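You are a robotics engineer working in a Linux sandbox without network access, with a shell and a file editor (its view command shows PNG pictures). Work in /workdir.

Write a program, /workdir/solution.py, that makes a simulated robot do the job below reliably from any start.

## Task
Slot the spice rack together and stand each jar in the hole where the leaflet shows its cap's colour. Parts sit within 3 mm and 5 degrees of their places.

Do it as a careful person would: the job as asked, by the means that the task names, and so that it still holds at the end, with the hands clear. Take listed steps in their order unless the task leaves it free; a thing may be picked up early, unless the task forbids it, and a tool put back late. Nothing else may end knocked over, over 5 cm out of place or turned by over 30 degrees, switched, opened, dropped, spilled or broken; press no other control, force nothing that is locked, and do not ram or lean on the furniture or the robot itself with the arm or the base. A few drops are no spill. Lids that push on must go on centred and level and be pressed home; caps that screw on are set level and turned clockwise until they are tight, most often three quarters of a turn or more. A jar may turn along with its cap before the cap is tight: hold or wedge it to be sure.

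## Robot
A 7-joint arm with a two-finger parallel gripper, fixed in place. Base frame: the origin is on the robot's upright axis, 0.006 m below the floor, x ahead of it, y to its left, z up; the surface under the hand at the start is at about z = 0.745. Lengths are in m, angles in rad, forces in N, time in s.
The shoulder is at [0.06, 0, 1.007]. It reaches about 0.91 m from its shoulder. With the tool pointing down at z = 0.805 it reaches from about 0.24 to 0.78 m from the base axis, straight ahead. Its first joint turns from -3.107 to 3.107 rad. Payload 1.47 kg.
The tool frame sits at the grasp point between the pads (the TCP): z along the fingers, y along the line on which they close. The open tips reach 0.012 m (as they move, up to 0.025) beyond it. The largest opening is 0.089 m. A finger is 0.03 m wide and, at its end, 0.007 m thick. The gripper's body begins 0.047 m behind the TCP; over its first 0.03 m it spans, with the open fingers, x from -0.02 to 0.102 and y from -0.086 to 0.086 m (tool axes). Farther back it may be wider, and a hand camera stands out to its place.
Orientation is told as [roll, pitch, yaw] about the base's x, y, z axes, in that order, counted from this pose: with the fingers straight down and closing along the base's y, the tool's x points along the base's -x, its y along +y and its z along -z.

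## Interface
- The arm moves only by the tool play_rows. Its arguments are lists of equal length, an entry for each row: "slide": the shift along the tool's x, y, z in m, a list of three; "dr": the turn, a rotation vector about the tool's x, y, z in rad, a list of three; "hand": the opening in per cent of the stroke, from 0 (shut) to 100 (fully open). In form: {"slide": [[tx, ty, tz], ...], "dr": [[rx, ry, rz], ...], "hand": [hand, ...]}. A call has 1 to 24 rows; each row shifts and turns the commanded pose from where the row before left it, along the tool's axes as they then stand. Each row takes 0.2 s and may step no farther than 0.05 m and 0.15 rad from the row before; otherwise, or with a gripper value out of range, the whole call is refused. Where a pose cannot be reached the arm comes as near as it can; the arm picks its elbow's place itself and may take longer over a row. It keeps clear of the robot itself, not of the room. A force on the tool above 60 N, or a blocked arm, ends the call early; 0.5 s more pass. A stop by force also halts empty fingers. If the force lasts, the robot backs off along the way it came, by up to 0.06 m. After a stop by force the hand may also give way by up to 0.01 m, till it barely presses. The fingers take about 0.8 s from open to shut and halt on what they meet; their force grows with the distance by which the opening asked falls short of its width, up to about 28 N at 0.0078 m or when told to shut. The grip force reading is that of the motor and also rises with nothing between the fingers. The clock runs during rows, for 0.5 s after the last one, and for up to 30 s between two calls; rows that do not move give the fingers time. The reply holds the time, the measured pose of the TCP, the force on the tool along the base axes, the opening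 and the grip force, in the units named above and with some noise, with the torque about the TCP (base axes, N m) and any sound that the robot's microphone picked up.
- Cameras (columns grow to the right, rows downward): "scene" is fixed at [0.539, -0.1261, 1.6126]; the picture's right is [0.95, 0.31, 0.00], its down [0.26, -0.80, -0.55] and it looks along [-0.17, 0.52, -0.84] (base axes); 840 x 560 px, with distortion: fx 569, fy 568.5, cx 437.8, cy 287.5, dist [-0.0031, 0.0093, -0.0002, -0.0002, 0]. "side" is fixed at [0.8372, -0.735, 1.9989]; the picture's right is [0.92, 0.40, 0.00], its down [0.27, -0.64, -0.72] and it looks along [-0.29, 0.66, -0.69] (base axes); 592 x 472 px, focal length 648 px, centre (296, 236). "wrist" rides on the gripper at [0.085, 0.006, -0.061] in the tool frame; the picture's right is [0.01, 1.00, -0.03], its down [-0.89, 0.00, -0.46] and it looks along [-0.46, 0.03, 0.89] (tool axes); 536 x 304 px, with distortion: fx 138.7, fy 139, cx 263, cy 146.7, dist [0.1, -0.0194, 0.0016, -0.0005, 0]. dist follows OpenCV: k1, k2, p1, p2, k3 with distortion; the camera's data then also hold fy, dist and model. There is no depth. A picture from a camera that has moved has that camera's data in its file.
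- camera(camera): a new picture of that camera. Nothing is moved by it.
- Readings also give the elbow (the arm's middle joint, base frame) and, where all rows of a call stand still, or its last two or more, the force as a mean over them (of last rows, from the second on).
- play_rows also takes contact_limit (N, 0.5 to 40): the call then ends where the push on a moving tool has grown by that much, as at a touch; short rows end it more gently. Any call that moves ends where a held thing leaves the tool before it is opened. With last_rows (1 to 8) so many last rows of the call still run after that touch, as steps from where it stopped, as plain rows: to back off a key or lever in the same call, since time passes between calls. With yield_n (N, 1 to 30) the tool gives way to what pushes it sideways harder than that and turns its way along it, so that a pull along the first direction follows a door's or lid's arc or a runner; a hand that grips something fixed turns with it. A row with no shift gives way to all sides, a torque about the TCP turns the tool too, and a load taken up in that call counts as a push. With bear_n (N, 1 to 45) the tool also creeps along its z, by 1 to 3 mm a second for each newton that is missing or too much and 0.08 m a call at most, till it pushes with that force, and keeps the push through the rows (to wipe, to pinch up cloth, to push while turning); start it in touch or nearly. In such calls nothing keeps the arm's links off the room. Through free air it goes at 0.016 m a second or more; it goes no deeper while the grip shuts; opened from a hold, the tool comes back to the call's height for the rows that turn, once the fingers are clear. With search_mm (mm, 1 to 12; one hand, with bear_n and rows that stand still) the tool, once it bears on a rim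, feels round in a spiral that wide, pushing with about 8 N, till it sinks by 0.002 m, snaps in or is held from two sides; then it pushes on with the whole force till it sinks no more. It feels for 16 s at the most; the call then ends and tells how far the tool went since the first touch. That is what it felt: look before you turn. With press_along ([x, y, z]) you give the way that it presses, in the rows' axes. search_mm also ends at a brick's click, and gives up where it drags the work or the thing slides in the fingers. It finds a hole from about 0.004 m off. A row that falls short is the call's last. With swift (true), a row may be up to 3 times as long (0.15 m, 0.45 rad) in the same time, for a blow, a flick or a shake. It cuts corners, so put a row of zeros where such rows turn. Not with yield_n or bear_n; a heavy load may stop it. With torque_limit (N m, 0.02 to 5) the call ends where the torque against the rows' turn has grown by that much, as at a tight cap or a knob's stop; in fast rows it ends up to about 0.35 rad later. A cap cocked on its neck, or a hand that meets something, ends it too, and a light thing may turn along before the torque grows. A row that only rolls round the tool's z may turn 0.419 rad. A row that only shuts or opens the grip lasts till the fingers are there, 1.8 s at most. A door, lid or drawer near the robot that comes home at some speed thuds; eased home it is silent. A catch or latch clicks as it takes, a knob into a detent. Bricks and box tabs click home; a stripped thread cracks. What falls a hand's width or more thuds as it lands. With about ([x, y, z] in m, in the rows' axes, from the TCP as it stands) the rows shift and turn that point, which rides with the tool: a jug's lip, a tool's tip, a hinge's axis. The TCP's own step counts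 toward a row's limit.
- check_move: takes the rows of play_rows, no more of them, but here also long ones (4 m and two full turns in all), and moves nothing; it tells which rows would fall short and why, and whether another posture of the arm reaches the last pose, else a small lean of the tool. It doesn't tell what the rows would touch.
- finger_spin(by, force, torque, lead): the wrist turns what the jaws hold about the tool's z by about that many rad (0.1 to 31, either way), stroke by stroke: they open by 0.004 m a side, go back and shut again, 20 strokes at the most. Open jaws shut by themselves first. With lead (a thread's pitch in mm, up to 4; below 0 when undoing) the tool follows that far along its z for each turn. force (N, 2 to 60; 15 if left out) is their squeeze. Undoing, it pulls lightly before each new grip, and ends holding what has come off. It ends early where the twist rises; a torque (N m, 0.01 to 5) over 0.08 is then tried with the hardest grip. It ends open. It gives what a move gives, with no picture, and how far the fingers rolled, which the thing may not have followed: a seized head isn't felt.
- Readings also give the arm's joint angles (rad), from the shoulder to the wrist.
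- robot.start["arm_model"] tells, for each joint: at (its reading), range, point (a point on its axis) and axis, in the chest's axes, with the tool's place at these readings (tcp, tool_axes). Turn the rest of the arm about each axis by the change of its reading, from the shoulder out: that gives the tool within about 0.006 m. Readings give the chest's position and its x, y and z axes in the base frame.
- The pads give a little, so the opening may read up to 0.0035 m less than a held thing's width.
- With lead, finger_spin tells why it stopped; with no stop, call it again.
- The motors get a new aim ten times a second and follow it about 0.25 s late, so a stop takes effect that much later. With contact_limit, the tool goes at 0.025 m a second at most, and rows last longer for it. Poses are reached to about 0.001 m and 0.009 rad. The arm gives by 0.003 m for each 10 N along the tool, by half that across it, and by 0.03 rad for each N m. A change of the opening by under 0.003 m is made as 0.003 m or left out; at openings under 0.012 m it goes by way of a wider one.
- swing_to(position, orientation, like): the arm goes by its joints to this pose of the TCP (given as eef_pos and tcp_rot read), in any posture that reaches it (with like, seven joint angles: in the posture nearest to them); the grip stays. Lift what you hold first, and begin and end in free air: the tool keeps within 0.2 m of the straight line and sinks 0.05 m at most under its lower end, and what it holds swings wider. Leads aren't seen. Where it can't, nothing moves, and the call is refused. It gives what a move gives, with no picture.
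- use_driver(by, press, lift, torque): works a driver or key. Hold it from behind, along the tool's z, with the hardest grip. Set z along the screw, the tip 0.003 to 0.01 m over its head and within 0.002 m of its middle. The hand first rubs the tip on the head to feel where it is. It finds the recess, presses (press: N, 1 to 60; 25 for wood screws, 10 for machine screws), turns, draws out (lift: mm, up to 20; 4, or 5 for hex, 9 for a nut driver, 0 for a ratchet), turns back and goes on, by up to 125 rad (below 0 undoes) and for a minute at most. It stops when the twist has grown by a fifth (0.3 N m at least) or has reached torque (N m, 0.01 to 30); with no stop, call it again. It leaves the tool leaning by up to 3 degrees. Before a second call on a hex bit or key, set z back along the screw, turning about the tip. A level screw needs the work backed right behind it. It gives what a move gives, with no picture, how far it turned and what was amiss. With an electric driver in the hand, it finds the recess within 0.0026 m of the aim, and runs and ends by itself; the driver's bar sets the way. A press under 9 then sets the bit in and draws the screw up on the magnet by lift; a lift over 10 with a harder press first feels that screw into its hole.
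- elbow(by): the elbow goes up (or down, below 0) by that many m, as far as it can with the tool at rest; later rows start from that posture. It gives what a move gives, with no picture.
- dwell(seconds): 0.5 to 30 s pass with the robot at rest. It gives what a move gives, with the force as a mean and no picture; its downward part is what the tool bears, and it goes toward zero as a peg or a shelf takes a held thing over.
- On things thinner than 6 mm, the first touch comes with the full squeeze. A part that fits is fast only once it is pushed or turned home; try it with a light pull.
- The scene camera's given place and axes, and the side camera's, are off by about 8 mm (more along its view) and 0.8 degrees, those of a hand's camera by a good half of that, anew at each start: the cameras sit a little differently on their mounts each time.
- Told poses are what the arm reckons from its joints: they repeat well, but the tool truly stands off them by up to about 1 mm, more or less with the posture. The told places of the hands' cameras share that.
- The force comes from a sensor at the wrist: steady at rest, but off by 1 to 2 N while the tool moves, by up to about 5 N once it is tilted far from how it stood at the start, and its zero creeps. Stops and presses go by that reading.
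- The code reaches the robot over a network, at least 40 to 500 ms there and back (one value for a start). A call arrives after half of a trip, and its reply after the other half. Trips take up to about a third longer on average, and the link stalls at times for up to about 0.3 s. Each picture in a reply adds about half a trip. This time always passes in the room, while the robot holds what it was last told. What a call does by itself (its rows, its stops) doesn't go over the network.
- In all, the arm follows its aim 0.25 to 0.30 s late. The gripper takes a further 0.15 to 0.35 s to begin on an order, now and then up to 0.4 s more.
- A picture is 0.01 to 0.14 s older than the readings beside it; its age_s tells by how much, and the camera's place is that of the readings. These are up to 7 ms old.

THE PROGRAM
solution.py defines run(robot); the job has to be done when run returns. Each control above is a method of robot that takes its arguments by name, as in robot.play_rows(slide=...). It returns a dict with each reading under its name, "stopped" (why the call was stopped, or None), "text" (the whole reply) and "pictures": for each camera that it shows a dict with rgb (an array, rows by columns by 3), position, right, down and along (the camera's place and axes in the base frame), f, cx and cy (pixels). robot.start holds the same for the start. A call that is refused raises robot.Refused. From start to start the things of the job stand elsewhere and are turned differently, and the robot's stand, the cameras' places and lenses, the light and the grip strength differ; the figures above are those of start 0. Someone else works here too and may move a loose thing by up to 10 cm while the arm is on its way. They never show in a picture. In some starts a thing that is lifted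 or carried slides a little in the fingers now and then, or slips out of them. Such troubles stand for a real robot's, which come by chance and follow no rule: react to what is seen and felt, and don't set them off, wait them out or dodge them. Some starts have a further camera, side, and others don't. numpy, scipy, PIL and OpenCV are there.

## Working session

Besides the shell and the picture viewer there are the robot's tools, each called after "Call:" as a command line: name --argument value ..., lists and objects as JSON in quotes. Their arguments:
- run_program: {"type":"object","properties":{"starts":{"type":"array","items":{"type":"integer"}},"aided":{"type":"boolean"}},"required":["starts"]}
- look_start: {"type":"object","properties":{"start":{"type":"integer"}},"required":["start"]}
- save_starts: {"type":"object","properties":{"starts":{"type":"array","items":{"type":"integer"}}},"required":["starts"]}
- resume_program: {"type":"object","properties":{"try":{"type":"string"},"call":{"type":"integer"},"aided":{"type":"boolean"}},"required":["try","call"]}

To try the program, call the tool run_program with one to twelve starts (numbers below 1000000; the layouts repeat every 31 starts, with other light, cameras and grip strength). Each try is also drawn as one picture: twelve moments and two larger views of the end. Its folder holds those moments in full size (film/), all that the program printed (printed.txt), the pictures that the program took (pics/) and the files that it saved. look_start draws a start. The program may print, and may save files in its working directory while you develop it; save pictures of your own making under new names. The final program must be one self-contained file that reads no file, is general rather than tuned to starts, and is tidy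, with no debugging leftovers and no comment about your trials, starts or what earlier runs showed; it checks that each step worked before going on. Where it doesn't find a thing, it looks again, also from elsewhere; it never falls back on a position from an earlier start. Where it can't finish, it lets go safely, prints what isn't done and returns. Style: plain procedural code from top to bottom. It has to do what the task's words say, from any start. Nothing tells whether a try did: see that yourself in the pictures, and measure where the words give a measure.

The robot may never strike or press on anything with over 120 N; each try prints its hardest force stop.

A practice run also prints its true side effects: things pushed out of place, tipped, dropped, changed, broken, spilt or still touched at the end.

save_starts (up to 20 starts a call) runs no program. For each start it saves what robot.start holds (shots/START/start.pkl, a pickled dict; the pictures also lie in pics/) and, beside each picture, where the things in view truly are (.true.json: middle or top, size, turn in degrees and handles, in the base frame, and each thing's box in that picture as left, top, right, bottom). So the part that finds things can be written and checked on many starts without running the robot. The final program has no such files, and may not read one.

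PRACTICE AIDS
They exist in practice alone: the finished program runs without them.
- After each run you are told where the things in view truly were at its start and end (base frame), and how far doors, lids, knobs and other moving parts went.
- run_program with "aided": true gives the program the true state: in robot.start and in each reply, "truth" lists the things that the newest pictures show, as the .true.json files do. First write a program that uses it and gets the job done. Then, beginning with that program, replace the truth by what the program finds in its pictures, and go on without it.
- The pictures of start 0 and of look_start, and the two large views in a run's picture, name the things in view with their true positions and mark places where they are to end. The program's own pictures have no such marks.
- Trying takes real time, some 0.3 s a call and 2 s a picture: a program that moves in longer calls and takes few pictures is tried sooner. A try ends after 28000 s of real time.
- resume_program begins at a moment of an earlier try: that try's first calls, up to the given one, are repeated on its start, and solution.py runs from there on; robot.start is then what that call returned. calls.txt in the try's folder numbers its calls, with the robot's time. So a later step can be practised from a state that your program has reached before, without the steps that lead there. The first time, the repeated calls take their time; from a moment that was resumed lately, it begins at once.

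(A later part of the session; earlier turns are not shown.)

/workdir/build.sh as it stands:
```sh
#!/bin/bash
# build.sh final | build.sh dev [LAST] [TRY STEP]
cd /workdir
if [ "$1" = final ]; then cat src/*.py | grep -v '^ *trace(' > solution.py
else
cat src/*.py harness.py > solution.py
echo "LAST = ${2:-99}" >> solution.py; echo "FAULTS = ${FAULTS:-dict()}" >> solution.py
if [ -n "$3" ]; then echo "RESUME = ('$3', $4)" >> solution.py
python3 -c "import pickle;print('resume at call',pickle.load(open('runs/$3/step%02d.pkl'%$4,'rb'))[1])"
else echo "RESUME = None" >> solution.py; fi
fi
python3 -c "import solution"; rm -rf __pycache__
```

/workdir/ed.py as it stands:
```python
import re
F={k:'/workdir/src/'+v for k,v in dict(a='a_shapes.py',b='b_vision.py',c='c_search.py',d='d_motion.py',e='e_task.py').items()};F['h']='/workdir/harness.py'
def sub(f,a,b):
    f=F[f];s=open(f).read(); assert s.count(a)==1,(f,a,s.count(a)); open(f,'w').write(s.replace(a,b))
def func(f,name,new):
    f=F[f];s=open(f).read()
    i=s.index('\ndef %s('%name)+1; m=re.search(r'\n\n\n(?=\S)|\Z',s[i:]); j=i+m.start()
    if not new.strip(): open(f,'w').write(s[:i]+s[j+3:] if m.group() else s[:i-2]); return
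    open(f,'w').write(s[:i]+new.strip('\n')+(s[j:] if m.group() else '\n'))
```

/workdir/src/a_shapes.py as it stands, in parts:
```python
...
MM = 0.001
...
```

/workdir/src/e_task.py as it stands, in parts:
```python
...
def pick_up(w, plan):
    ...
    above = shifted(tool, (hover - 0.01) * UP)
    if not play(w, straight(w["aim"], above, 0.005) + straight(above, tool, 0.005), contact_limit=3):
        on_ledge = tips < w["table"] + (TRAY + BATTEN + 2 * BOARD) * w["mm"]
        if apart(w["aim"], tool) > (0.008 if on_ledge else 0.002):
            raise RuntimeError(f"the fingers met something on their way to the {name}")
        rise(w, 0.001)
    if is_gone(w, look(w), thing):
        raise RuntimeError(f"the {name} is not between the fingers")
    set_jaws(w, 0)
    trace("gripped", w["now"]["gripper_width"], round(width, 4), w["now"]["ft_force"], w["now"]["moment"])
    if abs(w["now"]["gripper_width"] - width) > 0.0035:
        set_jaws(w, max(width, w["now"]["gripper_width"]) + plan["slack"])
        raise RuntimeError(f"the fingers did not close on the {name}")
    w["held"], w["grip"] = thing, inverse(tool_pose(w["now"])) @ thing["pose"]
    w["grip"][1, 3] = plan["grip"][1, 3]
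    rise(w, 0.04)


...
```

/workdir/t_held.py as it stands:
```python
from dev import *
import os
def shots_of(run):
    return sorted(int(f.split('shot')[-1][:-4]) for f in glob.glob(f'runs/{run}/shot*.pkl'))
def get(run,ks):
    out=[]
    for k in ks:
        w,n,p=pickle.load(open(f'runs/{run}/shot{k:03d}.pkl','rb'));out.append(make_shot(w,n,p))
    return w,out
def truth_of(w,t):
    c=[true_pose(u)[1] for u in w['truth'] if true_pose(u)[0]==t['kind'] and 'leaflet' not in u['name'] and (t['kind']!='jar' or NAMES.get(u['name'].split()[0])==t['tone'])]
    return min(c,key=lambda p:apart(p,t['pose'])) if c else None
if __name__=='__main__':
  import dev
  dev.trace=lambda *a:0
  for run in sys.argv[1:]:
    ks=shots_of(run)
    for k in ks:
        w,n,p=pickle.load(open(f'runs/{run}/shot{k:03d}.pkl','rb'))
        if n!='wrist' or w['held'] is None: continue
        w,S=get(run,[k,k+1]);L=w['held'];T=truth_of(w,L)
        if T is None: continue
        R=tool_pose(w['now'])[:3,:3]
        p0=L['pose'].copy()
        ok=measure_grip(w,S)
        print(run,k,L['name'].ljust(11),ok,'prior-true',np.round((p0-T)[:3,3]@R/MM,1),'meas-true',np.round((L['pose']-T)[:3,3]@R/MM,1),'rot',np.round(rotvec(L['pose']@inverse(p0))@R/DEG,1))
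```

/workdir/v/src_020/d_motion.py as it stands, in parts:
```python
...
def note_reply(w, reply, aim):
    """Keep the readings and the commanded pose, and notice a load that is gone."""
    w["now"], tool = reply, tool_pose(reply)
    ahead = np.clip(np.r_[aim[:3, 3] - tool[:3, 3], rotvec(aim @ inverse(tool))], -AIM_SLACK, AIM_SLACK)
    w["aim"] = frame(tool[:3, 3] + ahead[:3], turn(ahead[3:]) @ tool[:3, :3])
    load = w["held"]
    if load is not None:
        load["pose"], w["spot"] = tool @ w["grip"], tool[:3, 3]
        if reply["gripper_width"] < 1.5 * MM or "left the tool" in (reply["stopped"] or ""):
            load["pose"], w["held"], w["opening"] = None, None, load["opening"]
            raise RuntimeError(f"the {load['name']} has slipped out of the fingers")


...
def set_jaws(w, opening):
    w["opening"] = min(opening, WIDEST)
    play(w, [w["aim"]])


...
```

```bash
cd /workdir && for s in 20 42; do d=$(ls -d runs/023*_$s 2>/dev/null || ls -d runs/023*$s); echo $d; cat $d/printed.txt | tail -12; grep -n -B4 -A1 "slipped" $d/trace.txt | cut -c1-200 | head -40; done
```

```text
runs/023_start20
Setback: the holder has slipped out of the fingers.
Setback: the holder has slipped out of the fingers.
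Setback: the blue jar has slipped out of the fingers.
Setback: the blue jar is not to be seen.
Setback: the blue jar is not to be seen.
Setback: the blue jar is not to be seen.
Setback: the blue jar is not to be seen.
Setback: the blue jar is not to be seen.
Setback: the blue jar is not to be seen.
Not done: blue jar.
95-[140] plan holder direct rank 0 gap 10.1 there 1.6 slack 0.02 take [ 1.28  0.68  0.78 -0.63  0.    0.  ] leave [ 0.97  0.58  0.81  1.31 -0.    0.  ]
96-[143] refit holder 2.02 [666] [ 0.2 -0.1 -0. ] [ 0. -0. -0.]
97-[147] gripped 0.0543 0.0543 [0.1, -0.5, -0.2] [0.08, 0.0, 0.01]
98-[148] STOPPED stopped in row 4: the held thing left the tool; the commanded pose is now the measured one
99:[148] SETBACK the holder has slipped out of the fingers
100-[159] refit foot 1.73 [780, 181, 430, 29, 680] [0.1 0.3 0. ] [-0. -0.  0.]
--
127-[183] plan holder direct rank 0 gap 8.0 there 11.6 slack 0.02 take [1.1  0.42 0.78 1.23 0.   0.  ] leave [ 0.94  0.65  0.86  1.34 -0.    0.  ]
128-[186] refit holder 1.94 [592] [-0.4  0.3  0. ] [ 0. -0. -0.]
129-[190] gripped 0.0543 0.0543 [0.4, -0.6, 0.0] [0.05, 0.02, 0.0]
130-[192] STOPPED stopped in row 5: the held thing left the tool; the commanded pose is now the measured one
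131:[192] SETBACK the holder has slipped out of the fingers
132-[203] refit foot 1.7 [782, 190, 247, 47, 1743, 568] [-0.5 -0.5  0.1] [ 0. -0. -0.]
--
244-[372] plan blue jar direct rank 2 gap 12.0 there 2.8 slack 0.02 take [ 0.37  0.42  0.85 -0.04 -0.   -0.  ] leave [ 0.92  0.57  0.86 -1.26 -0.   -0.  ]
245-[375] refit blue jar 1.82 [111] [-0.2 -0.8  0. ] [-0.  0.  0.]
246-[379] gripped 0.0372 0.0366 [0.6, -0.9, -0.3] [0.13, 0.08, 0.02]
247-[381] STOPPED stopped in row 4: the held thing left the tool; the commanded pose is now the measured one
248:[381] SETBACK the blue jar has slipped out of the fingers
249-[382] SOUND heard: crash
runs/023_start42
Setback: the brown jar has slipped out of the fingers.
Setback: the brown jar has slipped out of the fingers.
Setback: the red jar has slipped out of the fingers.
Setback: the black jar has slipped out of the fingers.
Setback: the black jar is not to be seen.
Setback: the black jar is not to be seen.
Setback: the black jar is not to be seen.
Setback: the black jar is not to be seen.
Setback: the black jar is not to be seen.
Setback: the black jar is not to be seen.
Not done: black jar.
163-[247] plan brown jar direct rank 0 gap 11.9 there 11.6 slack 0.02 take [ 1.02  0.64  0.81  0.49 -0.   -0.  ] leave [0.96 0.55 0.88 1.26 0.   0.  ]
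164-[250] refit brown jar 1.63 [85] [ 0.  -0.5 -0. ] [0. 0. 0.]
165-[254] gripped 0.0372 0.0363 [0.0, 0.1, 0.1] [-0.04, 0.01, 0.02]
166-[255] STOPPED stopped in row 5: the held thing left the tool; the commanded pose is now the measured one
167:[255] SETBACK the brown jar has slipped out of the fingers
168-[267] refit foot 1.51 [786, 201, 134, 13, 892, 1327, 689] [-0.  -0.2 -0. ] [-0. -0. -0.]
--
180-[267] plan brown jar STOP rank 14 gap 9.1 there 11.8 slack 0.02 take [ 1.01  0.69  0.77 -0.15  0.   -0.42] leave [ 1.45  0.53  0.78  0.87  0.   -0.44]
181-[271] refit brown jar 1.64 [93] [-0.3  0.   0.2] [-0.   0.3 -0. ]
182-[275] gripped 0.038 0.0363 [0.0, 0.1, 0.2] [-0.04, -0.03, 0.0]
183-[277] STOPPED stopped in row 4: the held thing left the tool; the commanded pose is now the measured one
184:[277] SETBACK the brown jar has slipped out of the fingers
185-[288] refit foot 1.51 [783, 190, 151, 13, 1171, 1234, 622] [0. 0. 0.] [-0. -0. -0.]
--
234-[362] plan red jar direct rank 0 gap 12.0 there 6.5 slack 0.02 take [ 0.39  0.61  0.81  0.   -0.   -0.  ] leave [ 1.16  0.5   0.83  2.11  0.   -0.  ]
235-[365] refit red jar 1.9 [121] [-0.4  0.3 -0. ] [-0.  -0.  -0.1]
236-[369] gripped 0.038 0.0363 [-0.1, 0.0, 0.3] [-0.03, -0.02, 0.0]
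237-[370] STOPPED stopped in row 5: the held thing left the tool; the commanded pose is now the measured one
238:[370] SETBACK the red jar has slipped out of the fingers
239-[381] refit foot 1.49 [546, 82, 178, 13, 740, 475, 410] [-0.5  0.5 -0. ] [-0.   0.   0.1]
--
290-[459] plan black jar direct rank 3 gap 12.0 there 6.2 slack 0.02 take [ 0.51  0.79  0.82 -0.11  0.   -0.35] leave [ 0.78  0.47  0.84  1.44  0.   -0.35]
291-[463] refit black jar 2.08 [86] [0.  0.7 0. ] [ 0. -0. -0.]
292-[467] gripped 0.0372 0.0363 [0.5, 0.0, 0.5] [-0.04, 0.07, 0.01]
293-[468] STOPPED stopped in row 5: the held thing left the tool; the commanded pose is now the measured one
294:[468] SETBACK the black jar has slipped out of the fingers
295-[469] SOUND heard: crash
```

```bash
cd /workdir && ls runs/023_start20 | grep -v "shot\|step" ; ls runs/023_start20/film; ls runs/023_start20/pics | sed -n '/^37/p;/^38/p' ; sed -n 378,385p runs/023_start20/calls.txt | cut -c1-200
```

```text
calls.txt
film
film.png
pics
printed.txt
solution.py
trace.txt
00_0s.png
01_198s.png
02_487s.png
03_608s.png
04_723s.png
05_791s.png
06_965s.png
07_1228s.png
08_1271s.png
09_1303s.png
10_1473s.png
11_1627s.png
375_wrist.json
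375_wrist.png
376_scene.json
376_scene.png
378_wrist.json
378_wrist.png
379_scene.json
379_scene.png
381_wrist.json
381_wrist.png
382_scene.json
382_scene.png
386_wrist.json
386_wrist.png
387_scene.json
387_scene.png
378 831.0 s camera
379 833.1 s play_rows
380 835.0 s play_rows
381 836.6 s play_rows
382 838.1 s play_rows
383 841.3 s play_rows
384 841.6 s camera
385 847.5 s play_rows
```

```bash
cd /workdir && python3 - <<'E'
import cv2,numpy as np
p='runs/023_start20/pics/'
a=[cv2.imread(p+n) for n in ('379_scene.png','382_scene.png')]
b=[cv2.imread(p+n) for n in ('381_wrist.png','386_wrist.png')]
top=np.hstack(a)
bot=np.hstack([cv2.resize(x,(840,476)) for x in b])
cv2.imwrite('/tmp/v.png',np.vstack([top,bot]))
E
```

```text
(no output)
```

View /tmp/v.png

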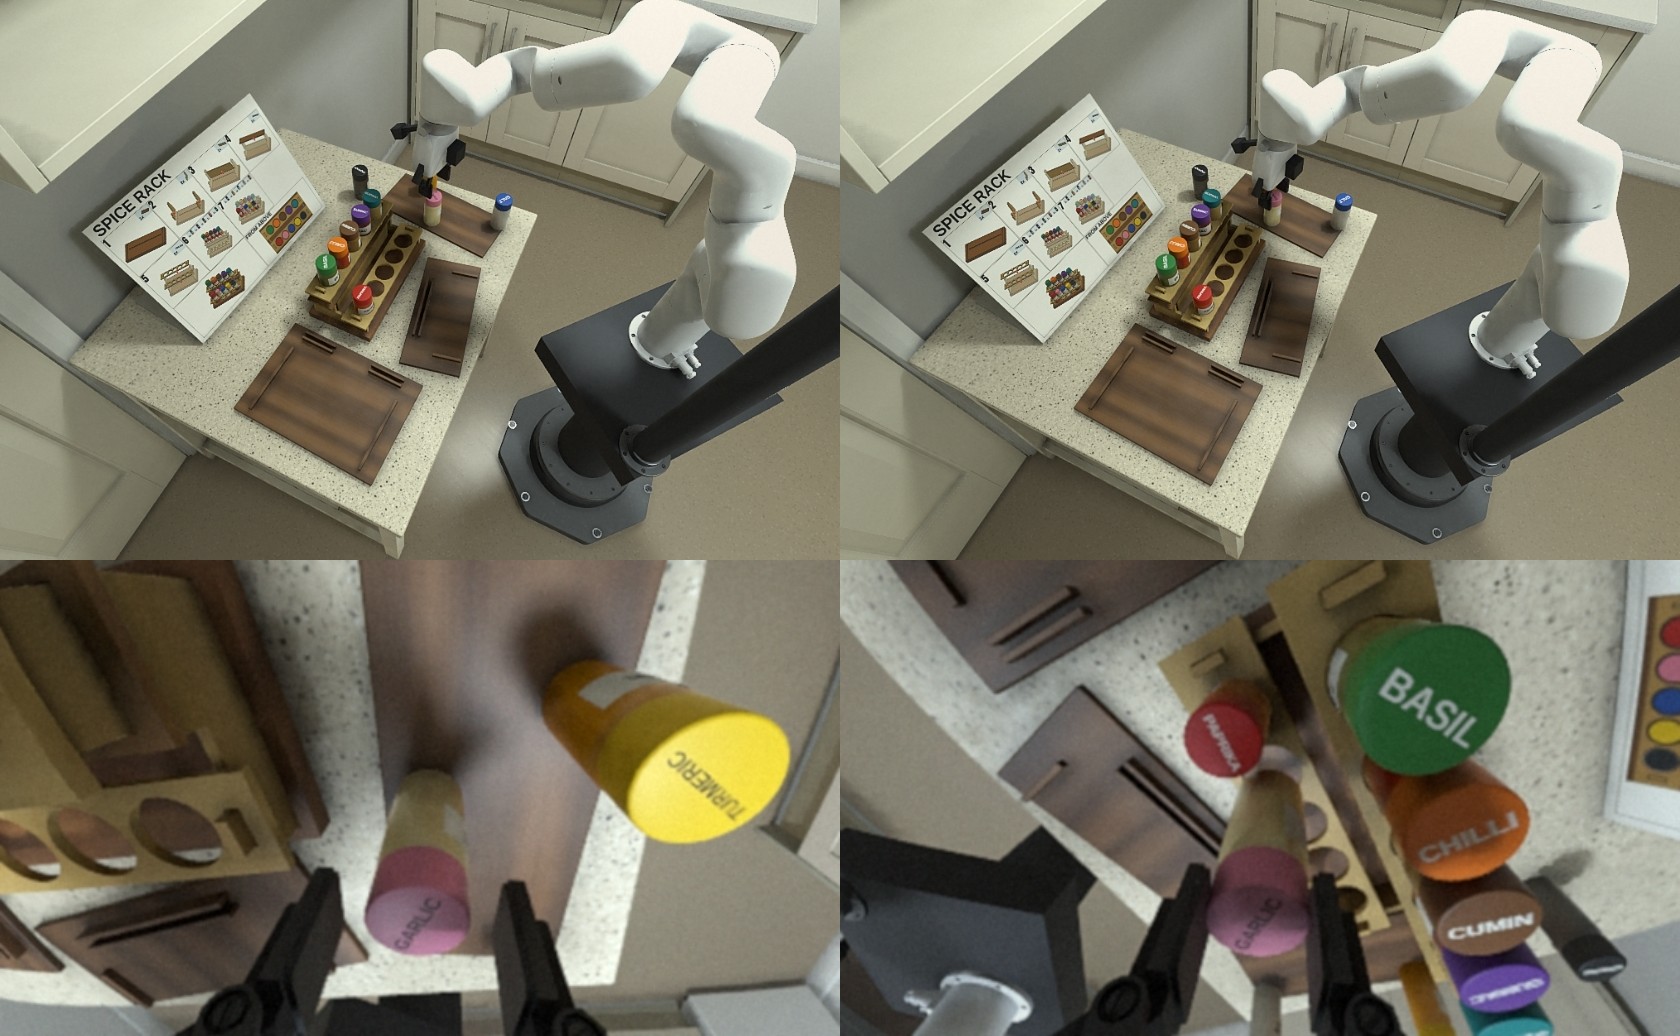

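```bash
cd /workdir && cp -r src v/src_023 && grep -n '"opening"' src/*.py | cut -c1-170; grep -n -A12 "def tip_reach" src/a_shapes.py; cat t_slips.py | head -30
```

```text
src/d_motion.py:56:            load["pose"], w["held"], w["opening"] = None, None, load["opening"]
src/d_motion.py:68:                                     hand=[100 * float(w["opening"] / WIDEST)] * len(rows), **options)
src/d_motion.py:95:    w["opening"] = min(opening, WIDEST)
src/d_motion.py:230:        w["opening"] = WIDEST
src/e_task.py:153:    w["opening"] = thing["opening"] = min(width + plan["slack"], WIDEST)
src/e_task.py:221:    tips = outward(w["aim"], hand_points(w["opening"]))[:, 2].min()
207:def tip_reach(opening):
208-    """How far the fingertips stand beyond the TCP at an opening."""
209-    return np.sqrt(0.055 ** 2 - (opening / 2 - 0.009) ** 2) - 0.030
210-
211-
212-def hand_boxes(opening):
213-    """The gripper with its linkage and camera as boxes: (pose in the tool frame, half sizes)."""
214-    pivot = np.array([35.0, -91.0])
215-    joint = np.array([opening / MM / 2 + 26, tip_reach(opening) / MM - 61])
216-    along = unit(joint - pivot)
217-    elbow = pivot + 48 * along + 18 * np.array([along[1], -along[0]])
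218-    links = [(joint + [-22.5, 61], joint + [-22.5, 21], 15.5, 3.5),
219-             (joint + [-16, 53], joint + [-16, 19], 8, 3),
from t_held import *
import re
for d in sorted(glob.glob('runs/*/trace.txt')):
    R=d.split('/')[1];plan=''
    if R<(sys.argv[1:] or ['0'])[0]: continue
    for l in open(d):
        if '] plan' in l: plan=l
        if 'gripped' in l: g=int(l[1:l.index(']')])
        m=re.search(r'\[(\d+)\] (?:SETBACK.* the (.*) has slipped|INJECT drop (\w+ jar) (\S+))',l)
        if not m: continue
        k=int(m[1]);name=m[2] or m[3];ks=shots_of(R)
        def tr(js):
            for j in js:
                T=pickle.load(open(f'runs/{R}/shot{j:03d}.pkl','rb'))[0]['truth'] or []
                c=[u for u in T if (KIND.get(u['name']) or NAMES.get(u['name'].split()[0],'')+' jar')==name]
                if c: return c
        a=tr([j for j in ks if j<g][::-1][:4]);b=tr([j for j in ks if j>k][:5]);c=tr([j for j in ks if j>k][4:7])
        s=' '.join('moved %3.0f tilt %d->%d'%(np.linalg.norm(np.subtract(x['centre'],y['centre']))/MM,x['tilt'],y['tilt']) for x,y in zip(a or [],b or []))
        print(R,'nat' if m[2] else 'inj '+m[4],name.ljust(10),'call+%d'%(k-g),re.search(r'rank \d+',plan)[0],s,'| later %.0f'%(np.linalg.norm(np.subtract(b[0]['centre'],c[0]['centre']))/MM) if b and c else '')
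```

```bash
cd /workdir && cat > /tmp/e.py <<'E'
import sys; sys.path.insert(0,'/workdir')
from ed import *
sub('e','''    set_jaws(w, 0)
''','''    set_jaws(w, max(width - (0.004 if kind == "jar" else 0.008), 0))
''')
sub('e','''    if abs(w["now"]["gripper_width"] - width) > 0.0035:''','''    if not -0.002 < w["now"]["gripper_width"] - width < 0.0035:''')
sub('d','''reply["gripper_width"] < 1.5 * MM or''','''reply["gripper_width"] < w["opening"] + 1.5 * MM or''')
E
python3 /tmp/e.py && ./build.sh dev
```

```text
(no output)
```

Call:
run_program --starts '[20,42]' --aided true

```text
start 20: the program ran to its end; ended at 850 s after 390 calls; force stops 0; side effects: none; picture: runs/024_start20/film.png
truly, at the start (base frame, m): spice rack foot middle [0.433, 0.479, 0.751], turned -50.0 degrees; stepped side middle [0.208, 0.537, 0.804], turned 129.0 degrees; jar holder middle [0.268, 0.355, 0.761], turned 133.0 degrees; stepped side middle [0.326, 0.631, 0.804], turned 129.0 degrees; jar holder middle [0.231, 0.636, 0.761], turned 38.0 degrees; riser board middle [0.316, 0.407, 0.781], turned 142.0 degrees; step shelf middle [0.174, 0.7, 0.761], turned 31.0 degrees; basil jar middle [0.437, 0.213, 0.793], turned -94.0 degrees; chilli jar middle [0.557, 0.241, 0.793], turned -99.0 degrees; cumin jar middle [0.503, 0.187, 0.793], turned -63.0 degrees; sumac jar middle [0.709, 0.33, 0.785], turned 122.0 degrees; ginger jar middle [0.628, 0.325, 0.793], turned -55.0 degrees; paprika jar middle [0.762, 0.396, 0.785], turned -43.0 degrees; garlic jar middle [0.522, 0.29, 0.793], turned 5.0 degrees; salt jar middle [0.45, 0.152, 0.793], turned 100.0 degrees; turmeric jar middle [0.609, 0.257, 0.793], turned 87.0 degrees
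truly, at the end (base frame, m): spice rack foot middle [0.436, 0.481, 0.751], turned -49.0 degrees; stepped side middle [0.517, 0.388, 0.802], turned -49.0 degrees; jar holder middle [0.463, 0.505, 0.844], turned 131.0 degrees; stepped side middle [0.355, 0.573, 0.802], turned -49.0 degrees; jar holder middle [0.409, 0.457, 0.792], turned 131.0 degrees; riser board middle [0.447, 0.491, 0.779], turned 131.0 degrees; step shelf middle [0.463, 0.504, 0.814], turned -49.0 degrees; basil jar middle [0.405, 0.573, 0.859], turned -14.0 degrees; chilli jar middle [0.433, 0.539, 0.859], turned 44.0 degrees; cumin jar middle [0.464, 0.506, 0.859], turned 37.0 degrees; sumac jar middle [0.493, 0.471, 0.859], turned -137.0 degrees; ginger jar middle [0.523, 0.437, 0.859], turned 37.0 degrees; paprika jar middle [0.349, 0.526, 0.803], turned -47.0 degrees; garlic jar middle [0.378, 0.491, 0.803], turned 77.0 degrees; salt jar middle [0.408, 0.458, 0.803], turned 180.0 degrees; turmeric jar middle [0.439, 0.423, 0.803], turned 164.0 degrees
The rack is built and each jar stands in its hole.

start 42: the program ran to its end; ended at 455 s after 150 calls; force stops 0; side effects: none; picture: runs/024_start42/film.png
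truly, at the start (base frame, m): spice rack foot middle [0.348, 0.422, 0.744], turned -43.0 degrees; stepped side middle [0.116, 0.43, 0.797], turned 137.0 degrees; jar holder middle [0.242, 0.248, 0.754], turned 148.0 degrees; stepped side middle [0.218, 0.54, 0.797], turned 137.0 degrees; jar holder middle [0.122, 0.527, 0.754], turned 43.0 degrees; riser board middle [0.286, 0.304, 0.774], turned 143.0 degrees; step shelf middle [0.065, 0.581, 0.754], turned -141.0 degrees; basil jar middle [0.519, 0.31, 0.785], turned 18.0 degrees; chilli jar middle [0.481, 0.051, 0.778], turned 139.0 degrees; cumin jar middle [0.398, 0.55, 0.778], turned 31.0 degrees; salt jar middle [0.409, 0.109, 0.785], turned -139.0 degrees; ginger jar middle [0.46, 0.151, 0.785], turned 175.0 degrees; paprika jar middle [0.623, 0.236, 0.778], turned 89.0 degrees; turmeric jar middle [0.446, 0.223, 0.785], turned 52.0 degrees; sumac jar middle [0.559, 0.481, 0.778], turned -174.0 degrees; garlic jar middle [0.51, 0.21, 0.785], turned 81.0 degrees
truly, at the end (base frame, m): spice rack foot middle [0.349, 0.421, 0.744], turned -43.0 degrees; stepped side middle [0.113, 0.436, 0.797], turned 138.0 degrees; jar holder middle [0.242, 0.248, 0.754], turned 148.0 degrees; stepped side middle [0.166, 0.443, 0.782], turned -28.0 degrees; jar holder middle [0.121, 0.532, 0.754], turned 43.0 degrees; riser board middle [0.286, 0.304, 0.774], turned 143.0 degrees; step shelf middle [0.065, 0.586, 0.754], turned -141.0 degrees; basil jar middle [0.519, 0.31, 0.785], turned 18.0 degrees; chilli jar middle [0.481, 0.051, 0.778], turned 139.0 degrees; cumin jar middle [0.398, 0.55, 0.778], turned 31.0 degrees; salt jar middle [0.409, 0.109, 0.785], turned -139.0 degrees; ginger jar middle [0.46, 0.151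, 0.785], turned 175.0 degrees; paprika jar middle [0.623, 0.236, 0.778], turned 89.0 degrees; turmeric jar middle [0.446, 0.223, 0.785], turned 52.0 degrees; sumac jar middle [0.559, 0.481, 0.778], turned -174.0 degrees; garlic jar middle [0.51, 0.21, 0.785], turned 81.0 degrees
Setback: the side has slipped out of the fingers.
Setback: the fingers met something on their way to the side.
Setback: the fingers met something on their way to the side.
Setback: the fingers met something on their way to the side.
Setback: the fingers met something on their way to the side.
Setback: the fingers met something on their way to the side.
Setback: the fingers met something on their way to the side.
Not done: side, side, riser, shelf, holder, holder, green jar, orange jar, brown jar, blue jar, teal jar, red jar, yellow jar, purple jar, pink jar, black jar.
```

```bash
cd /workdir && grep -v "refit\|match" runs/024_start42/trace.txt | cut -c1-220 | head -50; ls runs/024_start42/pics | grep png | tr '\n' ' '
```

```text
[3] spot foot [np.float64(0.856349483556892)]
[21] spot foot [np.float64(0.8560233285801756)]
[21] spot foot [np.float64(0.8775695913666478)]
[21] spot foot [np.float64(0.7838927242578525)]
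[21] spot foot [np.float64(0.7596071600990503)]
[21] spot foot [np.float64(0.730776893011933)]
[21] spot foot [np.float64(0.815980715126669)]
[21] spot foot [np.float64(0.8482044213008496)]
[21] spot foot [np.float64(0.849734398420047)]
[21] spot foot [np.float64(0.819278305720192)]
[21] cal agree [0.09, np.float64(0.8545698829512479)]
[29] survey ['green', 'orange', 'brown', 'blue', 'teal', 'red', 'yellow', 'purple', 'pink', 'black'] [] 0.0009967015922959916
[29] STEP 1 side real 122 cpu 68 sim 83 [1.564, 0.29, -0.056, 1.707, 0.019, 0.892, 0.009]
[29] plan side direct rank 0 gap 10.5 there 12.0 slack 0.02 take [ 1.31  0.54  0.83  2.66 -0.    0.  ] leave [ 1.18  0.57  0.83 -0.36  0.    0.  ]
[37] gripped 0.006 0.006 [0.2, -0.4, -0.4] [0.01, -0.05, 0.01]
[39] SOUND heard: thud
[39] STOPPED stopped in row 18: the held thing left the tool; the commanded pose is now the measured one
[39] SETBACK the side has slipped out of the fingers
[50] plan side direct rank 17 gap -2.8 there 11.7 slack 0.02 take [ 1.38  0.65  0.76  1.02  0.01 -0.82] leave [1.21 0.58 0.83 1.18 0.   0.79]
[54] SETBACK the fingers met something on their way to the side
[60] elbow [1.124, 0.913, 0.794, 0.881, -0.628, 1.436, 0.253]
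[65] elbow [1.257, 0.71, 0.639, 1.138, -0.408, 1.412, -1.124]
[67] plan side direct rank 17 gap -2.9 there 11.7 slack 0.02 take [ 1.38  0.65  0.76  1.01  0.01 -0.82] leave [1.21 0.58 0.83 1.18 0.   0.79]
[68] elbow [0.642, 0.681, 0.682, 1.752, 0.627, 0.641, -1.721]
[72] SETBACK the fingers met something on their way to the side
[82] elbow [1.187, 0.766, 0.792, 1.114, -0.518, 1.454, -1.077]
[84] plan side direct rank 17 gap -2.8 there 11.7 slack 0.008 take [ 1.38  0.65  0.76  1.01  0.01 -0.82] leave [1.21 0.58 0.83 1.18 0.   0.79]
[88] SETBACK the fingers met something on their way to the side
[99] STEP 2 side real 305 cpu 95 sim 314 [0.92, 0.162, 0.202, 1.864, -0.037, 1.117, -1.234]
[99] plan side direct rank 17 gap -2.9 there 11.7 slack 0.008 take [ 1.38  0.65  0.76  1.01  0.01 -0.82] leave [1.21 0.58 0.83 1.18 0.   0.79]
[103] SETBACK the fingers met something on their way to the side
[109] elbow [1.159, 0.887, 0.698, 0.887, -0.548, 1.41, 0.223]
[115] plan side direct rank 17 gap -2.8 there 11.7 slack 0.008 take [ 1.38  0.65  0.76  1.01  0.01 -0.82] leave [1.21 0.58 0.83 1.18 0.   0.79]
[116] elbow [0.658, 0.679, 0.665, 1.744, 0.646, 0.644, -1.737]
[120] SETBACK the fingers met something on their way to the side
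[132] plan side direct rank 17 gap -3.0 there 11.7 slack 0.02 take [ 1.38  0.65  0.76  1.01  0.01 -0.82] leave [1.21 0.58 0.83 1.18 0.   0.79]
[133] elbow [0.592, 0.724, 0.756, 1.742, 0.531, 0.616, -1.667]
[137] SETBACK the fingers met something on their way to the side
[150] END real 404 cpu 104
000_scene.png 000_side.png 000_wrist.png 004_scene.png 005_scene.png 009_wrist.png 012_wrist.png 014_wrist.png 017_wrist.png 019_wrist.png 022_wrist.png 024_wrist.png 027_wrist.png 030_wrist.png 032_wrist.png 035_wrist.png 037_wrist.png 042_wrist.png 043_scene.png 045_wrist.png 046_scene.png 053_scene.png 055_wrist.png 058_wrist.png 060_wrist.png 063_wrist.png 066_wrist.png 067_scene.png 072_scene.png 074_wrist.png 078_wrist.png 080_wrist.png 084_wrist.png 087_wrist.png 088_scene.png 093_scene.png 095_wrist.png 097_wrist.png 100_wrist.png 103_wrist.png 106_wrist.png 107_scene.png 111_wrist.png 114_wrist.png 115_scene.png 117_wrist.png 120_wrist.png 123_wrist.png 124_scene.png 128_scene.png 130_wrist.png 133_wrist.png 135_wrist.png 138_wrist.png 141_wrist.png 142_scene.png 147_scene.png 149_wrist.png 151_wrist.png 153_wrist.png 155_wrist.png 159_wrist.png 160_scene.png 164_wrist.png 166_wrist.png 167_scene.png 169_wrist.png 172_wrist.png 
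```

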